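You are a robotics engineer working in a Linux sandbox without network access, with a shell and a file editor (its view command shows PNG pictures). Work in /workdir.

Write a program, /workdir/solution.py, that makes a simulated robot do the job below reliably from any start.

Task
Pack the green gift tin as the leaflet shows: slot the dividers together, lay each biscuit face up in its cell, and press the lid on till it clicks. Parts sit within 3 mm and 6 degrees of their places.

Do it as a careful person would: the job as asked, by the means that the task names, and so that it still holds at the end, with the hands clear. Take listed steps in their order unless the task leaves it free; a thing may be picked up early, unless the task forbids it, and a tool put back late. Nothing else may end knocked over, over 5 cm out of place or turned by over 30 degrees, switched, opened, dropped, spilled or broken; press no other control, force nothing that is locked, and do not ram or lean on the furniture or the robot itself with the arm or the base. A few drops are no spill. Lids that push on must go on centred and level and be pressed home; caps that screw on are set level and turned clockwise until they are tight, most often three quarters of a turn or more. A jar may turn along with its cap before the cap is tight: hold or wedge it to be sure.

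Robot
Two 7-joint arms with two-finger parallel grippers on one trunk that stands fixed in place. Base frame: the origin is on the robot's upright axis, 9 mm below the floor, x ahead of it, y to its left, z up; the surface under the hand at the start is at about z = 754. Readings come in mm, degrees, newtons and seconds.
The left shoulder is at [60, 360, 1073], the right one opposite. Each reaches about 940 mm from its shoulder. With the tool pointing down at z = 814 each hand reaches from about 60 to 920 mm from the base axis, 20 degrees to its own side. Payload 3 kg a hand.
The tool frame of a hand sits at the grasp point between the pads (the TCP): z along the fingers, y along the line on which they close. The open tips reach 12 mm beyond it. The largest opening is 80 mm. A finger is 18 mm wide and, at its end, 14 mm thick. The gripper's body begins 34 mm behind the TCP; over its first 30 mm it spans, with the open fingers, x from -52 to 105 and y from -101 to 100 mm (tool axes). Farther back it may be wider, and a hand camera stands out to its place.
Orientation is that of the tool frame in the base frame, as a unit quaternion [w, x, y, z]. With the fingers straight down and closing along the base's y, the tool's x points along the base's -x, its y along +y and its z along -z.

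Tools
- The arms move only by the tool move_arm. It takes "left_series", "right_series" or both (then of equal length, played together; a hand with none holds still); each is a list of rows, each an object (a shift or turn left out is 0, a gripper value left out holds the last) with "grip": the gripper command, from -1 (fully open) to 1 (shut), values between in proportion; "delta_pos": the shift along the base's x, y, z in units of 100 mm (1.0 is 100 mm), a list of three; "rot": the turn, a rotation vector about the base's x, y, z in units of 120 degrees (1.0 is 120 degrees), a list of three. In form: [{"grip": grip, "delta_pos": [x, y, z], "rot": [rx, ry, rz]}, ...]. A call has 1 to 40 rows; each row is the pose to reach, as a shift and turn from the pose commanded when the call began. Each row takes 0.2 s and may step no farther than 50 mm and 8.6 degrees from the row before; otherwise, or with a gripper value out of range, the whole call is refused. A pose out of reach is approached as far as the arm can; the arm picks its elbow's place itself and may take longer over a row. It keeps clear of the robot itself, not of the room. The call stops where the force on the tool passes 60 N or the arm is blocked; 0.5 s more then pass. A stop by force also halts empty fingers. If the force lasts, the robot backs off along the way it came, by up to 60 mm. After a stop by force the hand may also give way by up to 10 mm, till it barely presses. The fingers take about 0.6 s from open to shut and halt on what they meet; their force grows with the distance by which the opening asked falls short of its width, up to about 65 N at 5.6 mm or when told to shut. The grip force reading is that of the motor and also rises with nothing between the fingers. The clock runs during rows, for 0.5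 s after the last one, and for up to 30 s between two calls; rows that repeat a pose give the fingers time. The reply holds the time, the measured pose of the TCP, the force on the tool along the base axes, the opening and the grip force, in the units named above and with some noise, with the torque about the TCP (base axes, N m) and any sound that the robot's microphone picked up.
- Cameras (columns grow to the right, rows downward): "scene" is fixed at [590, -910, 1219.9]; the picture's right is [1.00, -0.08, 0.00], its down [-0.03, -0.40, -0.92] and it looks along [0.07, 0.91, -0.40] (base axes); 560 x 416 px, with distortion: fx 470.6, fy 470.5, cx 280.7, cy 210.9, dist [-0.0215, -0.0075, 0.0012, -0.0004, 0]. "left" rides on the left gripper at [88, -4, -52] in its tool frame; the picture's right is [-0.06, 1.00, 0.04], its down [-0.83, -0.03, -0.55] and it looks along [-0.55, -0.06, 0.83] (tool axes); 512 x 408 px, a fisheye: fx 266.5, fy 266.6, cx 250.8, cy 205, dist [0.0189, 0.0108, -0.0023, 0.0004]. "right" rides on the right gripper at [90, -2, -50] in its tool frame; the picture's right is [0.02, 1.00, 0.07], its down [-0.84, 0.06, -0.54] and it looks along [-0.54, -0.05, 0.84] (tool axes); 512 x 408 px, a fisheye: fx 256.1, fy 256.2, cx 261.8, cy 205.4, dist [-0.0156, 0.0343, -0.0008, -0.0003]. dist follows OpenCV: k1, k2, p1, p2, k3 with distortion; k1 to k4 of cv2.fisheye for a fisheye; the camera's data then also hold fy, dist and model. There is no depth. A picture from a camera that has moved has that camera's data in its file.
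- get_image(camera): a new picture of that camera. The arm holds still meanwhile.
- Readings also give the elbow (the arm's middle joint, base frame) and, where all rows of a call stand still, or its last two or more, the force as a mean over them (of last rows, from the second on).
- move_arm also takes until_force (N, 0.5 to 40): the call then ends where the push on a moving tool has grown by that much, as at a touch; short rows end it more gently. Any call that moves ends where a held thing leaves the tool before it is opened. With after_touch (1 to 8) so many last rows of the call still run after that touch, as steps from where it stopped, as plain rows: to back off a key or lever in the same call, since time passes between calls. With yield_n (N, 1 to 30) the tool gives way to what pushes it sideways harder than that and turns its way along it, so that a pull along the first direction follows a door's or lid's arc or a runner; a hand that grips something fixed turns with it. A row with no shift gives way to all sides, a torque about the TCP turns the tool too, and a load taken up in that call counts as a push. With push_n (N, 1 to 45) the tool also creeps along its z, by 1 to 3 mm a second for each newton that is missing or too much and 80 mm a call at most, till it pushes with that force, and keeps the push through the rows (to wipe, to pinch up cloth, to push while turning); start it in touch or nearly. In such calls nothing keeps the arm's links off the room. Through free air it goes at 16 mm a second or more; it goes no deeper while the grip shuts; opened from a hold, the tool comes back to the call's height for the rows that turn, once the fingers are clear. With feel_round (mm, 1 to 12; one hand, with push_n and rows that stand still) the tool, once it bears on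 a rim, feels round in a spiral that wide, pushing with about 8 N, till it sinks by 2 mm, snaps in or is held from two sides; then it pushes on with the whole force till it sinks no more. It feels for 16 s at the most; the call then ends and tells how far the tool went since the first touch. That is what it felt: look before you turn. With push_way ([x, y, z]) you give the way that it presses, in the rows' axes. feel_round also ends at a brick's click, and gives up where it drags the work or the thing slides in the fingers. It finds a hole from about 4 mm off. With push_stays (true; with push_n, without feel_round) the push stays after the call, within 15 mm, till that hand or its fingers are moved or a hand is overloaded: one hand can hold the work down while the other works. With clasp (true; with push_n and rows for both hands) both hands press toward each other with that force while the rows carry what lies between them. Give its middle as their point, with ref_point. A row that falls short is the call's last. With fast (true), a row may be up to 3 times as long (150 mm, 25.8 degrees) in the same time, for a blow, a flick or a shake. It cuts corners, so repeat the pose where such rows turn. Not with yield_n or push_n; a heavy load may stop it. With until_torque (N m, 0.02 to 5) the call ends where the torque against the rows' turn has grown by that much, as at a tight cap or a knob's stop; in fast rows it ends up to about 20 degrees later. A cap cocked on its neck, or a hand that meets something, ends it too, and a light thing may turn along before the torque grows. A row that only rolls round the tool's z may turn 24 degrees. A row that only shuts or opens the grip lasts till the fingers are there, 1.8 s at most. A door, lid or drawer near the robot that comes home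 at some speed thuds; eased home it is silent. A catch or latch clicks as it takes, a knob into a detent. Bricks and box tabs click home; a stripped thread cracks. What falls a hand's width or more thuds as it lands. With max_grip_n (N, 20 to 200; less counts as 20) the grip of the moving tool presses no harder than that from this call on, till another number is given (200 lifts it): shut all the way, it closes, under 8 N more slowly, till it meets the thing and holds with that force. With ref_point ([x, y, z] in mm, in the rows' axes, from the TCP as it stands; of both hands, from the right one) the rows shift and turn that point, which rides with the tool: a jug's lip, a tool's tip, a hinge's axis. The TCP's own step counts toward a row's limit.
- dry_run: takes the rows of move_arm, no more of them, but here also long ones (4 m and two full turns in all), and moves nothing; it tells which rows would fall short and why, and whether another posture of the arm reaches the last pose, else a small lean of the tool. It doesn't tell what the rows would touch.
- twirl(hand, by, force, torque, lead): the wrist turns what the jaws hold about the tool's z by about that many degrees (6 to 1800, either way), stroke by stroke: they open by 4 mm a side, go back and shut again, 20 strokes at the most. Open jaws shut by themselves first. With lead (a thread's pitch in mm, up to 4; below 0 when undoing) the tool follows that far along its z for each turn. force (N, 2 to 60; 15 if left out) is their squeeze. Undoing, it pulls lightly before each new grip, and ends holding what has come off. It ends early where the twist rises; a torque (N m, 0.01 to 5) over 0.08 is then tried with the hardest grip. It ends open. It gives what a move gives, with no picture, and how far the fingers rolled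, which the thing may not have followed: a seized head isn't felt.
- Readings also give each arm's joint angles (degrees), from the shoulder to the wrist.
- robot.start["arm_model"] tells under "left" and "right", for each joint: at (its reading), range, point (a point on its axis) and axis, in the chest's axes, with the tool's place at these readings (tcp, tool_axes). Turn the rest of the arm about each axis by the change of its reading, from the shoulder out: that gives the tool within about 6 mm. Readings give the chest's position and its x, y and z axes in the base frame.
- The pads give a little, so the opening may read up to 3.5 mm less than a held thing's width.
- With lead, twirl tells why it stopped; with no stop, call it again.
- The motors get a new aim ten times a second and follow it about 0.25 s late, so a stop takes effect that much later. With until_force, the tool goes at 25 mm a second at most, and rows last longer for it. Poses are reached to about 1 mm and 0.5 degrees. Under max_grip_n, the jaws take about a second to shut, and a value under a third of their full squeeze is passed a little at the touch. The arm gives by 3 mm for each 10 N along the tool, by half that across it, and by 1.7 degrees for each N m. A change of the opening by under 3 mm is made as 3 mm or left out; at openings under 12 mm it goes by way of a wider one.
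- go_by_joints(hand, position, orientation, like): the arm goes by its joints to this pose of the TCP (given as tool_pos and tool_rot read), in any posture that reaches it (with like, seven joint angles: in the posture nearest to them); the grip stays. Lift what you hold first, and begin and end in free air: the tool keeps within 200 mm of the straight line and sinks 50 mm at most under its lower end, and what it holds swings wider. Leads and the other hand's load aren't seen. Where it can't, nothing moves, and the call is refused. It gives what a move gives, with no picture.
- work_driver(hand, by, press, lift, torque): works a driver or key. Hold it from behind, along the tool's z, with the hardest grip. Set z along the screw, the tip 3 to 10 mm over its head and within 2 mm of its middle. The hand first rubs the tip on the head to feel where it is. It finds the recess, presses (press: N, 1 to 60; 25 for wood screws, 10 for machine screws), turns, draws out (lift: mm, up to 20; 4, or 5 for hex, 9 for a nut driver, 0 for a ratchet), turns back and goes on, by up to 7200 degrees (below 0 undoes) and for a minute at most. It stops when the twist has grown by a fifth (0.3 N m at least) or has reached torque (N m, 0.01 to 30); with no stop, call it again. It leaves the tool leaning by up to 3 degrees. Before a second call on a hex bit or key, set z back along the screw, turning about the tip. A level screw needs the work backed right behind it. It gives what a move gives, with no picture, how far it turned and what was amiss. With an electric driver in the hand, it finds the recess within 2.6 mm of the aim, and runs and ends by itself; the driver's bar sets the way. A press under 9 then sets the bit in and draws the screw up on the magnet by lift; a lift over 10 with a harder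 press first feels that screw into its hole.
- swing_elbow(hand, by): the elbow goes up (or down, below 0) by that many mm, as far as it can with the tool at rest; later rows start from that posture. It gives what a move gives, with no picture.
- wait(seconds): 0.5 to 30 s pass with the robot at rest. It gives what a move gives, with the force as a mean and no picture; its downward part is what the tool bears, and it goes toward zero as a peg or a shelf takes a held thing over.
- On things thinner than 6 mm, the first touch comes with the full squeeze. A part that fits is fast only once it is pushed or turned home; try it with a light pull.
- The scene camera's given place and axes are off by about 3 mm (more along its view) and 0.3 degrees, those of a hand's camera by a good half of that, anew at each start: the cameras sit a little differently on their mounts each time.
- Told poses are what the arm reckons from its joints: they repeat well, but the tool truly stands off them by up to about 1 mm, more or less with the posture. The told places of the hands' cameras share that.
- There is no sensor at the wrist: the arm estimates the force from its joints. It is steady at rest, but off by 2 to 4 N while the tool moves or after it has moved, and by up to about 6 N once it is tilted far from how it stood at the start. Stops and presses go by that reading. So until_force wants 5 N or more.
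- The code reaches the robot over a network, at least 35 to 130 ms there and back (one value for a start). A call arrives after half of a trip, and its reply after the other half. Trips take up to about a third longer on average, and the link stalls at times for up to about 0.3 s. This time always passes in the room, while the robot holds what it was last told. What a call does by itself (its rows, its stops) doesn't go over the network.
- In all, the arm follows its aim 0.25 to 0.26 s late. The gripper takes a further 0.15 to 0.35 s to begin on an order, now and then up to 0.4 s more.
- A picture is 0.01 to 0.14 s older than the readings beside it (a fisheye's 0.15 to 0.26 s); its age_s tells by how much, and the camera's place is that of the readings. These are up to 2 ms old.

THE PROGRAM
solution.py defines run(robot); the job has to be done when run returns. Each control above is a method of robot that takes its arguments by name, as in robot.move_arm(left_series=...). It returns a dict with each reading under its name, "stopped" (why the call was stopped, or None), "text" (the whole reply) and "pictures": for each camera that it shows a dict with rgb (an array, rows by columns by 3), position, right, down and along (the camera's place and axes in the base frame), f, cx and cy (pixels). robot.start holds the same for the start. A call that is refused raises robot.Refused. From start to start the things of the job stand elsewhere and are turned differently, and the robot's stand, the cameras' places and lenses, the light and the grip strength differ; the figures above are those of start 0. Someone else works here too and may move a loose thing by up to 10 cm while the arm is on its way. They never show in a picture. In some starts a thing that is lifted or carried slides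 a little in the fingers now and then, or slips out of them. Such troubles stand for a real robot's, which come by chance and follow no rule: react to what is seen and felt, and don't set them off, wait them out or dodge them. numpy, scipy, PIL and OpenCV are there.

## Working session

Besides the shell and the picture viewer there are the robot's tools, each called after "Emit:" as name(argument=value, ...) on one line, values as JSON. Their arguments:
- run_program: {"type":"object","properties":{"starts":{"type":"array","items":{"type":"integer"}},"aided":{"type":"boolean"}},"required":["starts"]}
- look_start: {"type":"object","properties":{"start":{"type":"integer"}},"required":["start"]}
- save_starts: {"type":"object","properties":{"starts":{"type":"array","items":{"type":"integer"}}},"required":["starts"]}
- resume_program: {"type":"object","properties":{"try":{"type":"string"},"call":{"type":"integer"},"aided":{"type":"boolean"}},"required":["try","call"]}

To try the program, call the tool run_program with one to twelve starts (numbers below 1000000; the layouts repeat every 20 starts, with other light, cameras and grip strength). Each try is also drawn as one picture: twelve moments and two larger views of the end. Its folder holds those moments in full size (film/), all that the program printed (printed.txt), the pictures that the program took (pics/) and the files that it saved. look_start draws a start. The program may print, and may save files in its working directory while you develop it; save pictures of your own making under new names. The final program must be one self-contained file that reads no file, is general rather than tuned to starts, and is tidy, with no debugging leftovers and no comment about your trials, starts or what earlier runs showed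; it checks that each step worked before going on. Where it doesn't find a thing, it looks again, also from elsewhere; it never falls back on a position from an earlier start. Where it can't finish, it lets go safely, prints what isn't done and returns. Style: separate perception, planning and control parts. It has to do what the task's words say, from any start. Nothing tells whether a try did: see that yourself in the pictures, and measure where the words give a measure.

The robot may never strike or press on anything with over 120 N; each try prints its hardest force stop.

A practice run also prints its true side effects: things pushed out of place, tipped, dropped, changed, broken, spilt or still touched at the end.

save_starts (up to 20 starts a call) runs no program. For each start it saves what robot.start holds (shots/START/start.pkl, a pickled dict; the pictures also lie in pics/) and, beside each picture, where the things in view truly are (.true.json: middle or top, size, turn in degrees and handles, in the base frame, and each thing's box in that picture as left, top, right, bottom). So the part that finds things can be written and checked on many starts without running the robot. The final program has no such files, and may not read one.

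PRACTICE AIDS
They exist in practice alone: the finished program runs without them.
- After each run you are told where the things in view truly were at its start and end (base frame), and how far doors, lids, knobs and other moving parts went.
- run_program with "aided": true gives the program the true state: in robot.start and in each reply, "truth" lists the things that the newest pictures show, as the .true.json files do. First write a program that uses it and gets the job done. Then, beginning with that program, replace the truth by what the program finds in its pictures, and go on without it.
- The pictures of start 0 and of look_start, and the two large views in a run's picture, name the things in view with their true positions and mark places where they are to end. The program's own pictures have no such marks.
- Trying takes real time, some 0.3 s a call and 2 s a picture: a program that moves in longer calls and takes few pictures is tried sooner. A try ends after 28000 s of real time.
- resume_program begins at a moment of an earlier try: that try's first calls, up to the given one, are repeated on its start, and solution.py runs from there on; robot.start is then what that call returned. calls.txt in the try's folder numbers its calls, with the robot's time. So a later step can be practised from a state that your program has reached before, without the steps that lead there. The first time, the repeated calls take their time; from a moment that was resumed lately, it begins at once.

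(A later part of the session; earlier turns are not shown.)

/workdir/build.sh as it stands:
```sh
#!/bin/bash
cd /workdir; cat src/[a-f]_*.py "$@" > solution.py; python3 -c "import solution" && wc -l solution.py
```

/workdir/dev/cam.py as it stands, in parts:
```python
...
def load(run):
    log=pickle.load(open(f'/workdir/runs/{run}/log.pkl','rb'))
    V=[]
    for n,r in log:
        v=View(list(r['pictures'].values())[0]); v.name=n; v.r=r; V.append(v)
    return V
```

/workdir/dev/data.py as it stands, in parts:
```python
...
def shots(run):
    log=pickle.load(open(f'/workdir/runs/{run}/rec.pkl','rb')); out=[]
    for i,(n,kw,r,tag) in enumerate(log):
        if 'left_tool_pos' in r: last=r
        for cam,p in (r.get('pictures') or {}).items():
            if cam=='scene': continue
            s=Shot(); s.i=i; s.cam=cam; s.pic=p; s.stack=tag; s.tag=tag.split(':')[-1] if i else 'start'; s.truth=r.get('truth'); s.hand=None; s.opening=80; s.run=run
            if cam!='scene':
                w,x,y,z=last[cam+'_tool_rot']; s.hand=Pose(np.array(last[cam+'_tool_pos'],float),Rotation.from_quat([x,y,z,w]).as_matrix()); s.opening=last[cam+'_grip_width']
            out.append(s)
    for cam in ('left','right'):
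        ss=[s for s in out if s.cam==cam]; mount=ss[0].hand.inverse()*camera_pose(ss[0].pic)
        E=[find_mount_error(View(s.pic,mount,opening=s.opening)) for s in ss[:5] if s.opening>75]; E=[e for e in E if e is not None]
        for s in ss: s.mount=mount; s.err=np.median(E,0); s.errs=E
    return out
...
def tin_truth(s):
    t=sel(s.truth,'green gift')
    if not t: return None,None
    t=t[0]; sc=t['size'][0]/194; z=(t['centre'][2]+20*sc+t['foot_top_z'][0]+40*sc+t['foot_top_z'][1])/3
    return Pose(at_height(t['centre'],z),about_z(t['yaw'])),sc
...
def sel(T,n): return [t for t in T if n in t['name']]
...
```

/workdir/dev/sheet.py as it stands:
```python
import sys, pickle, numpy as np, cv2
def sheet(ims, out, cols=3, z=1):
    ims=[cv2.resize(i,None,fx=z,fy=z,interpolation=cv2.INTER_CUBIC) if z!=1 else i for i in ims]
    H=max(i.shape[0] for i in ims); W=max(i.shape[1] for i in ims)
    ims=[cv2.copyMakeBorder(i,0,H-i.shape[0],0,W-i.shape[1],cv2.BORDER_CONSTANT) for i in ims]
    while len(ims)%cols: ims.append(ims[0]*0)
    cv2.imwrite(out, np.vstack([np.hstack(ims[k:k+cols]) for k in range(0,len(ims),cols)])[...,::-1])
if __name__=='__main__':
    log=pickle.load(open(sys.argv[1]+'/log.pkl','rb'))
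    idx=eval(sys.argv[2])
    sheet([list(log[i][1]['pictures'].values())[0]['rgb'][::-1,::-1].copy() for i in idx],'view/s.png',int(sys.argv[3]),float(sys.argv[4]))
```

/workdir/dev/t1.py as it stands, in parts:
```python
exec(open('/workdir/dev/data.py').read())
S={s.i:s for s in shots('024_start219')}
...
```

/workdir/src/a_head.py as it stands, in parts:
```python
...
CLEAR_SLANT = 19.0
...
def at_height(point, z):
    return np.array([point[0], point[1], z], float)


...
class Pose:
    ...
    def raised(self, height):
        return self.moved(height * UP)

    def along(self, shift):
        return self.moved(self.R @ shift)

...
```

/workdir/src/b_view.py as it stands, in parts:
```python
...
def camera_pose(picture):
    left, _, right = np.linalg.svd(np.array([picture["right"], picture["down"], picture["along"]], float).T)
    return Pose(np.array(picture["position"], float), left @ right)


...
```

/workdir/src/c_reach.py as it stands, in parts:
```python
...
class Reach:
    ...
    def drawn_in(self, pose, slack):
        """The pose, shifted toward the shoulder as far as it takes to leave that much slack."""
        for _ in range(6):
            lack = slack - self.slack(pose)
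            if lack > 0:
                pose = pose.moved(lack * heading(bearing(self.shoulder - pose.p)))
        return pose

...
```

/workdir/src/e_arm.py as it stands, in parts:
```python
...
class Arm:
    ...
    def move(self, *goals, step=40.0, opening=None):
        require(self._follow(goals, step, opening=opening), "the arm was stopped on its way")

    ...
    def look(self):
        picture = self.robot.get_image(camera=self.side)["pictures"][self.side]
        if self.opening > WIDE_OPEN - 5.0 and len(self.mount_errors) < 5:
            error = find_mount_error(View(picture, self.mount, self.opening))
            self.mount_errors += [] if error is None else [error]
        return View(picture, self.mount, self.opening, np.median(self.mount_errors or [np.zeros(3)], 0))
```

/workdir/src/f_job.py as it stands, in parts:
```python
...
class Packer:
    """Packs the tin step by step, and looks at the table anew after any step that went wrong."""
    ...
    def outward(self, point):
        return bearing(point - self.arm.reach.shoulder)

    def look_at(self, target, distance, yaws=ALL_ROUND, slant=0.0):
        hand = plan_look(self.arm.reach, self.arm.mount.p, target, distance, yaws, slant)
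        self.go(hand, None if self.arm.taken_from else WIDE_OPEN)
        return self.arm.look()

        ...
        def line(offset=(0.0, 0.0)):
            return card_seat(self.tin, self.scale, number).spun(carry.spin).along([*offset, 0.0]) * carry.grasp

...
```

View /tmp/a.png

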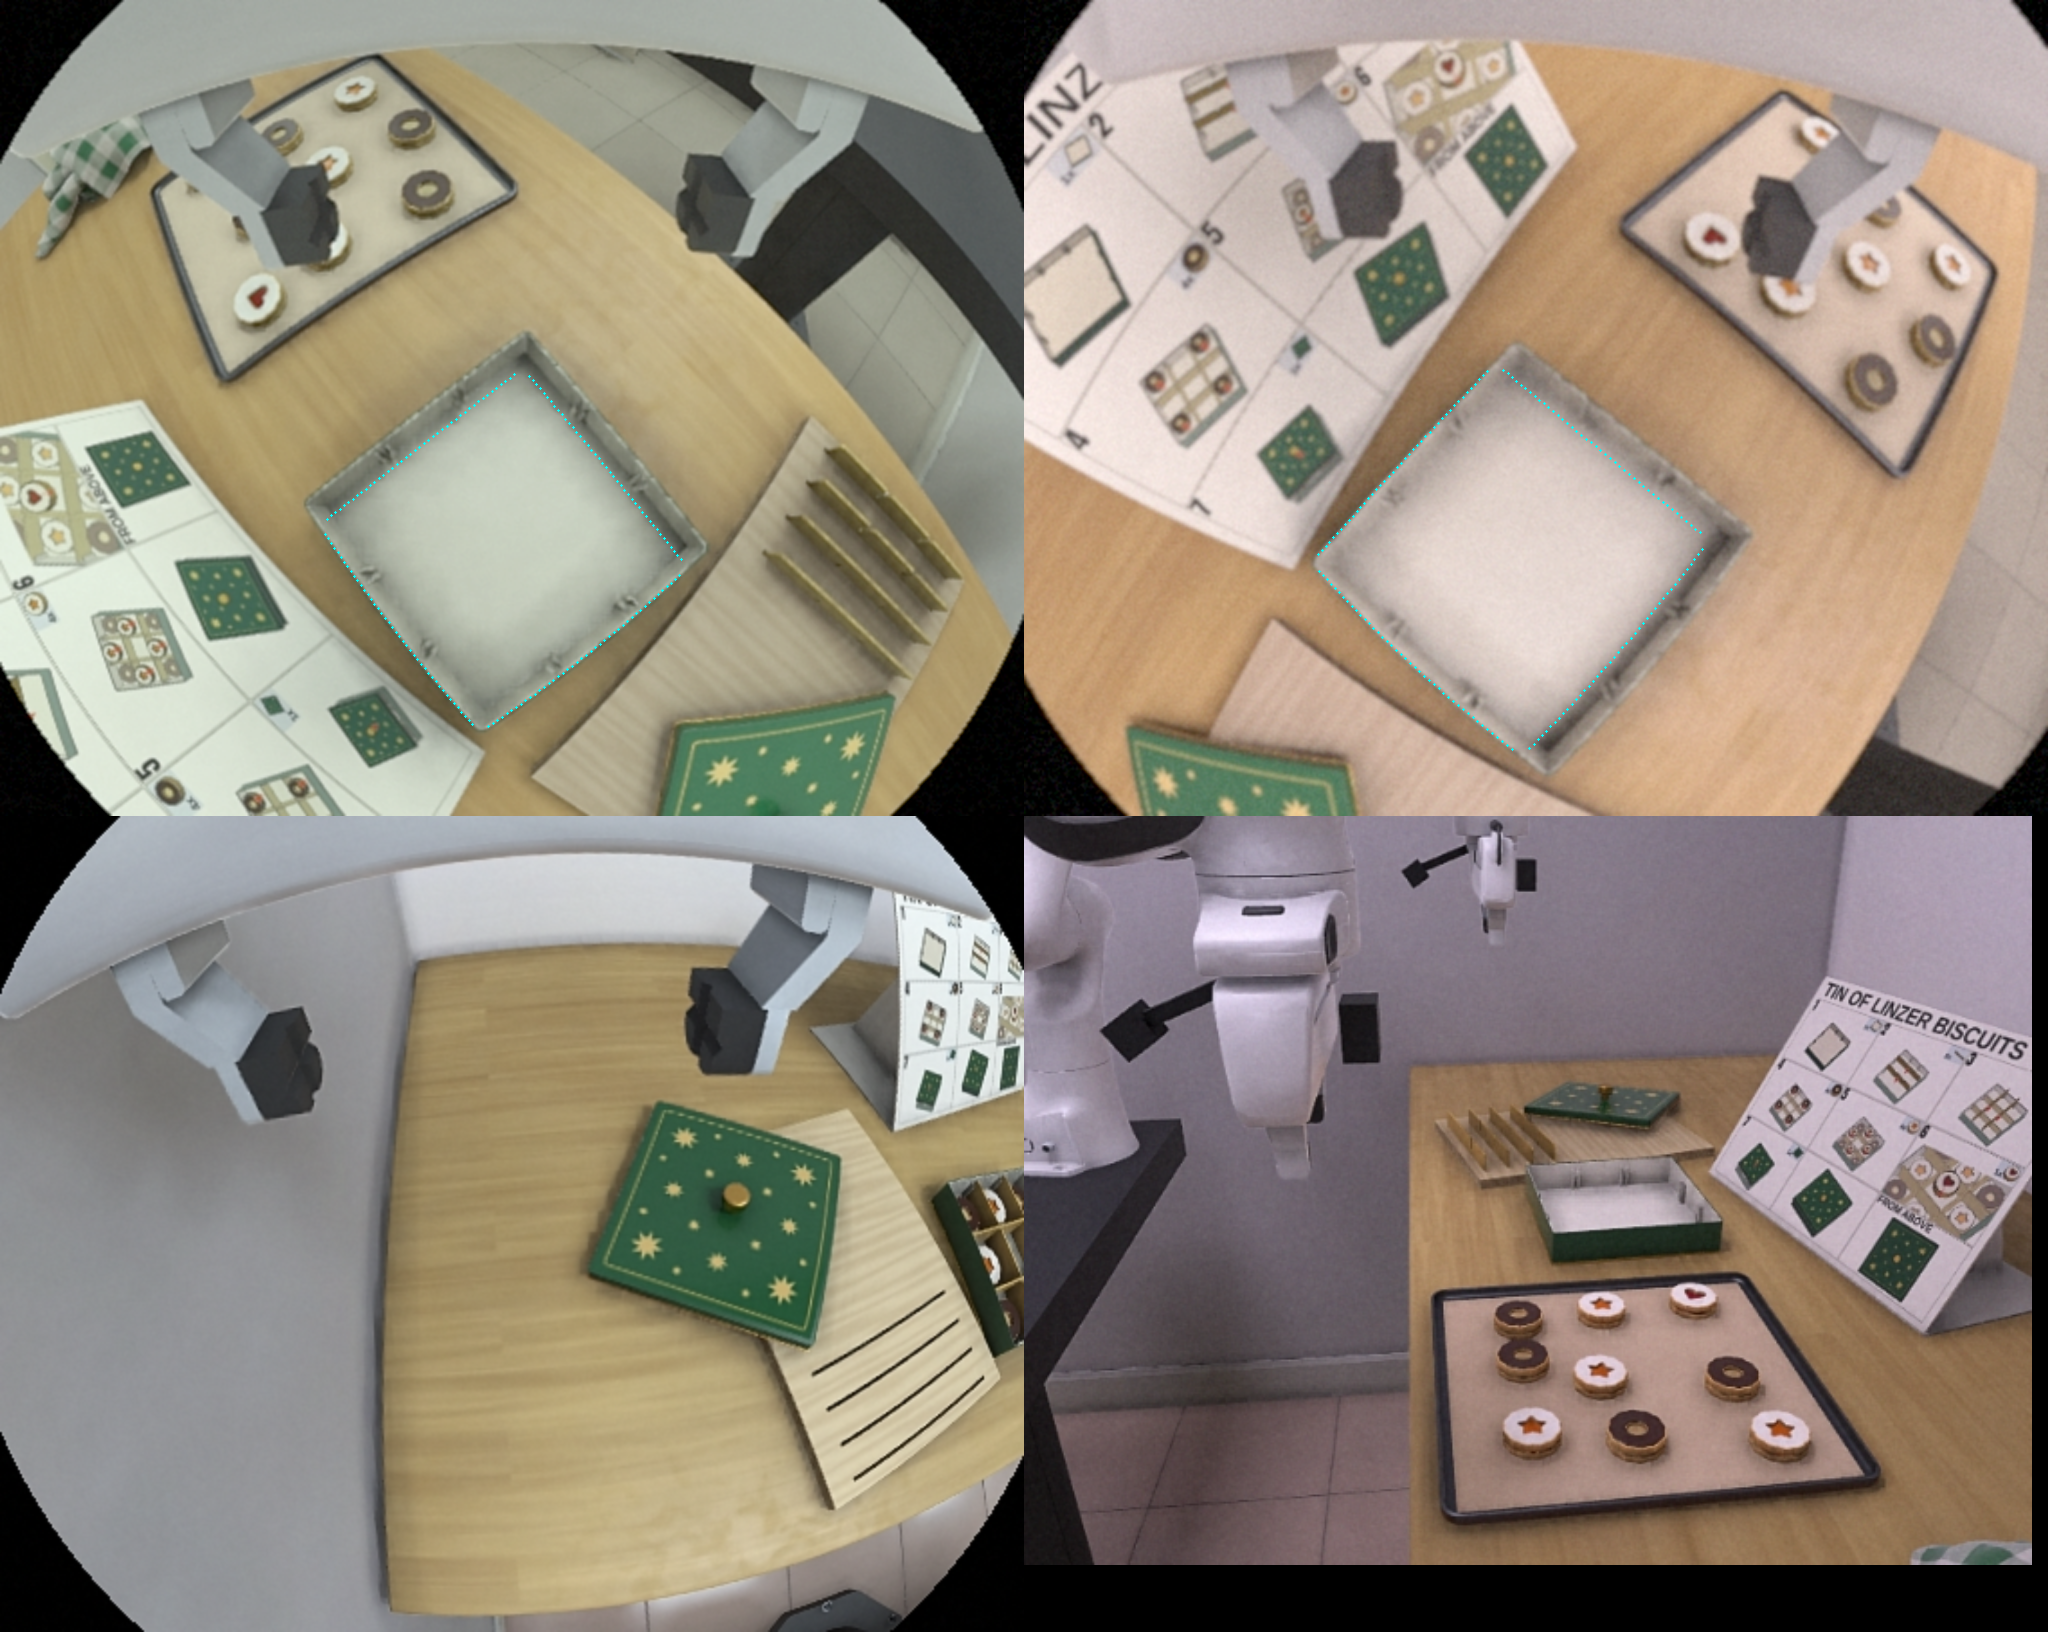

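```bash
cd /workdir && ls shots | tr '\n' ' '; cat > dev/t2.py <<'E'
exec(open('/workdir/dev/data.py').read())
ims=[]
for k in range(20):
    st=pickle.load(open(f'shots/{k}/start.pkl','rb')); p=st['pictures']['scene']; cam=camera_pose(p)
    import json
    T=json.load(open(glob.glob(f'shots/{k}/pics/*scene.true.json')[0])); T=T if isinstance(T,list) else T.get('things',T)
    tin=sel(T,'green gift')[0]; z=tin['foot_top_z'][0]
    xs=np.arange(1400,100,-4.); ys=np.arange(1300,-800,-4.)
    G=np.stack([*np.meshgrid(xs,ys,indexing='ij'),np.full((len(xs),len(ys)),z)],-1)
    L=(G-cam.p)@cam.R; uv,_=cv2.projectPoints(L.reshape(-1,3),np.zeros(3),np.zeros(3),np.array([[p['f'],0,p['cx']],[0,p['fy'],p['cy']],[0,0,1.]]),np.zeros(5))
    im=cv2.remap(p['rgb'],uv.reshape(*G.shape[:2],2).astype(np.float32),None,cv2.INTER_LINEAR)
    for y in (600,700,800,900,1000): cv2.line(im,(int((1300-y)/4),0),(int((1300-y)/4),im.shape[0]),(255,0,0) if y==600 else (0,255,255),1)
    lid=sel(T,'lid'); cv2.putText(im,f"{k} tin{tin['centre'][1]:.0f} lid{lid[0]['centre'][1] if lid else 0:.0f}",(250,20),0,.6,(255,255,255),2)
    ims.append(im)
sheet(ims,'/tmp/a.png',4)
E
python3 dev/t2.py
```

```text
0 1 10 1018 11 12 123456 13 14 15 16 17 18 19 2 20 21 22 25 3 38 4 40 5 5005 6 7 777 8 9 
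```

View /tmp/a.png

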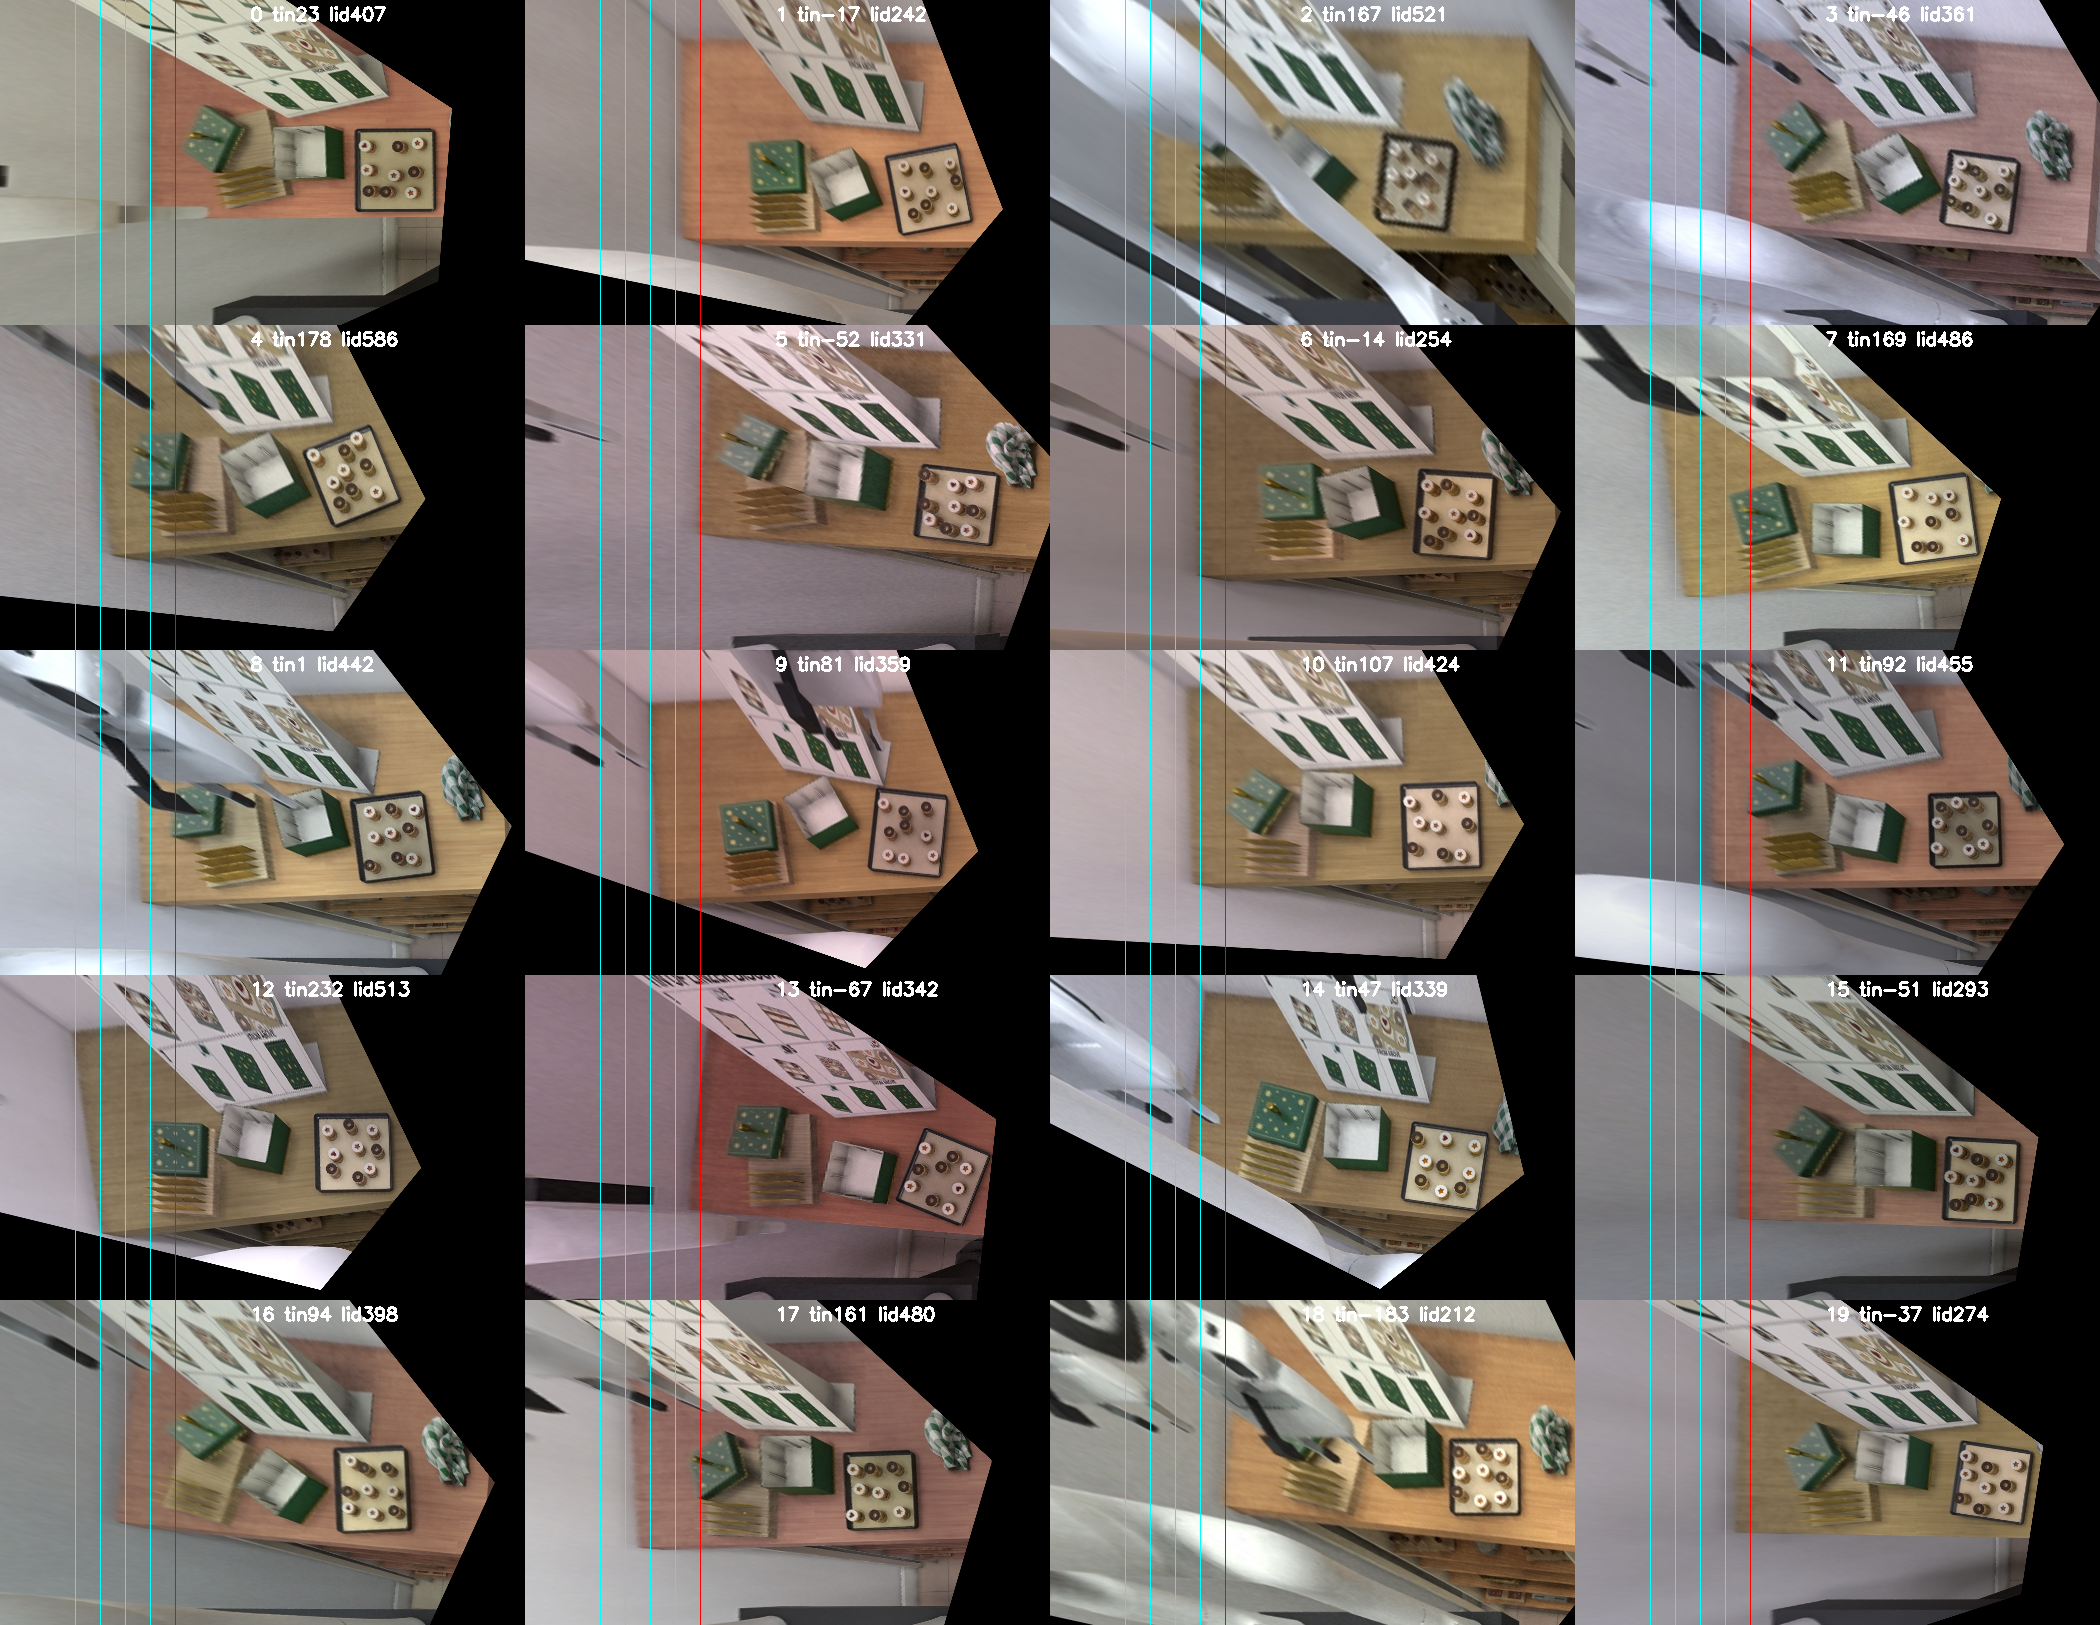

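```bash
cd /workdir && cat dev/allgrips.py dev/mine.py; cat dev/plot.py; cat > dev/ex21.py <<'E'

def run(robot):
    P=Packer(robot); A=P.arm=P.arms['left']
    P.look_at(at_height((660,200),748),400.,[0.]); T=REC.log[-1][2]['truth']+robot.start['truth']
    tin=[t for t in T if 'green gift' in t['name']][0]; lid=[t for t in T if 'lid' in t['name']][0]
    P.table=tin['foot_top_z'][0]
    for m in (at_height(tin['centre'],tin['foot_top_z'][1]),at_height(lid['centre'],lid['foot_top_z'][0]+12)):
        P.look_at(m,280.)
        for veer in (80.,-80.,0.): P.look_at(m,170.,[P.outward(m)+veer],27.)
        P.look_at(m,200.,[P.outward(m)],CLEAR_SLANT); h=A.reach.drawn_in(A.aim,20.)
        for y in ((-110,110) if m[1]<240 else (-110,60)): A.move(h.along([0,y,0])); A.look()
        A.move(A.reach.drawn_in(h.raised(200),10)); A.look()
E
./build.sh dev/ex21.py dev/rec.py
```

```text
import pickle,glob,numpy as np,os
rows=[]
for f in sorted(glob.glob('/workdir/runs/*/rec.pkl')):
    try: log=pickle.load(open(f,'rb'))
    except Exception as e: print(f,e); continue
    run=f.split('/')[-2]; sc=None
    for l in log:
        for t in l[2].get('truth') or []:
            if 'green gift' in t['name']: sc=t['size'][0]/194
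        if sc: break
    if not sc: continue
    cap={'left':200,'right':200}; last=log[0][2]; ask0={'left':80,'right':80}
    for i,l in enumerate(log):
        n,kw,r=l[:3]
        if n=='move_arm':
            for side in('left','right'):
                if side+'_series' not in kw: continue
                if 'max_grip_n' in kw: prevcap=cap[side]; cap[side]=kw['max_grip_n']
                else: prevcap=cap[side]
                gs=[x['grip'] for x in kw[side+'_series'] if 'grip' in x]
                ask=40*(1-gs[-1]) if gs else None
                p=np.array(last[side+'_tool_pos']); T=[t for t in last.get('truth') or [] if 'bisc' in t['name']]
                t=min(T,key=lambda t:np.linalg.norm(t['centre']-p)) if T else None
                near=t is not None and np.linalg.norm(t['centre']-p)<20
                br='crash' in str(r.get('heard'))
                if (ask is not None and near and ask<45.5*sc and last[side+'_grip_width']>45.5*sc+1) or br:
                    rows.append(dict(run=run,i=i,side=side,sc=sc,ask=ask,cap=cap[side],prevcap=prevcap,o0=last[side+'_grip_width'],ask0=ask0[side],o1=r[side+'_grip_width'],f=r[side+'_grasp_force'],br=br,kind=t and t['name'][:4],p0=p,d=t and np.round(t['centre']-p,1),dt=r['time_s']-last['time_s'],n=len(gs),tag=l[3] if len(l)>3 else '',near=near,yaw=t and t['yaw'],q=last[side+'_tool_rot'],stop=r['stopped']))
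                if ask is not None: ask0[side]=ask
        if 'left_tool_pos' in r: last=r
pickle.dump(rows,open('/workdir/dev/grips.pkl','wb'))
import pickle,numpy as np,collections
from scipy.spatial.transform import Rotation
R=[r for r in pickle.load(open('/workdir/dev/grips.pkl','rb')) if r['ask'] is not None and r['near'] and 45.5*r['sc']>r['ask']]
for r in R:
    w,x,y,z=r['q']; M=Rotation.from_quat([x,y,z,w]).as_matrix(); r['rel']=(np.degrees(np.arctan2(M[1,1],M[0,1]))-r['yaw'])%360; r['lean']=np.degrees(np.arccos(min(1,-M[2,2]))); r['p']=45.5*r['sc']-r['ask']; r['start']=int(r['run'].split('start')[1])
def tab(key,S=R):
    G=collections.defaultdict(list)
    for r in S: G[key(r)].append(r['br'])
    print(' '.join('%s:%d/%d'%(k,sum(v),len(v)) for k,v in sorted(G.items())))
prev=None
for r in R:
    r['th']=abs((r['rel']+11.25)%22.5-11.25); r['pe']=r['p']-45.5*(1-np.cos(np.radians(r['th'])))
    r['first']=prev is None or prev['run']!=r['run'] or r['i']-prev['i']>5; r['afterbreak']=bool(prev and prev['run']==r['run'] and prev['br']); prev=r
HI={107,109,111,112,116,117,200,204,212,217,218,314}
ids=collections.defaultdict(list)
for r in R:
    c=[q for q in ids[r['start']] if q[0]==r['kind'] and np.hypot(*(r['p0'][:2]-q[1:]))<38]
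    if not c: ids[r['start']].append((r['kind'],*np.round(r['p0'][:2]).astype(int).tolist())); c=ids[r['start']][-1:]
    r['id']=c[0]
import numpy as np,cv2
def plot(series,xl,yl,title,W=620,H=330):
    im=np.full((H,W,3),255,np.uint8)
    X=lambda x:int(35+(x-xl[0])/(xl[1]-xl[0])*(W-45)); Y=lambda y:int(H-20-(y-yl[0])/(yl[1]-yl[0])*(H-35))
    for x in np.arange(xl[0],xl[1]+1e-6,xl[2]): cv2.line(im,(X(x),Y(yl[0])),(X(x),Y(yl[1])),(225,225,225)); cv2.putText(im,'%g'%round(x,2),(X(x)-8,H-5),0,.38,(0,0,0))
    for y in np.arange(yl[0],yl[1]+1e-6,yl[2]): cv2.line(im,(X(xl[0]),Y(y)),(X(xl[1]),Y(y)),(225,225,225)); cv2.putText(im,'%g'%round(y,2),(2,Y(y)+4),0,.38,(0,0,0))
    for x,y,c in series:
        for a,b in zip(x,y): cv2.circle(im,(X(a),Y(b)),2,c,-1)
    cv2.putText(im,title,(45,12),0,.45,(0,0,0)); return im
1387 solution.py
```

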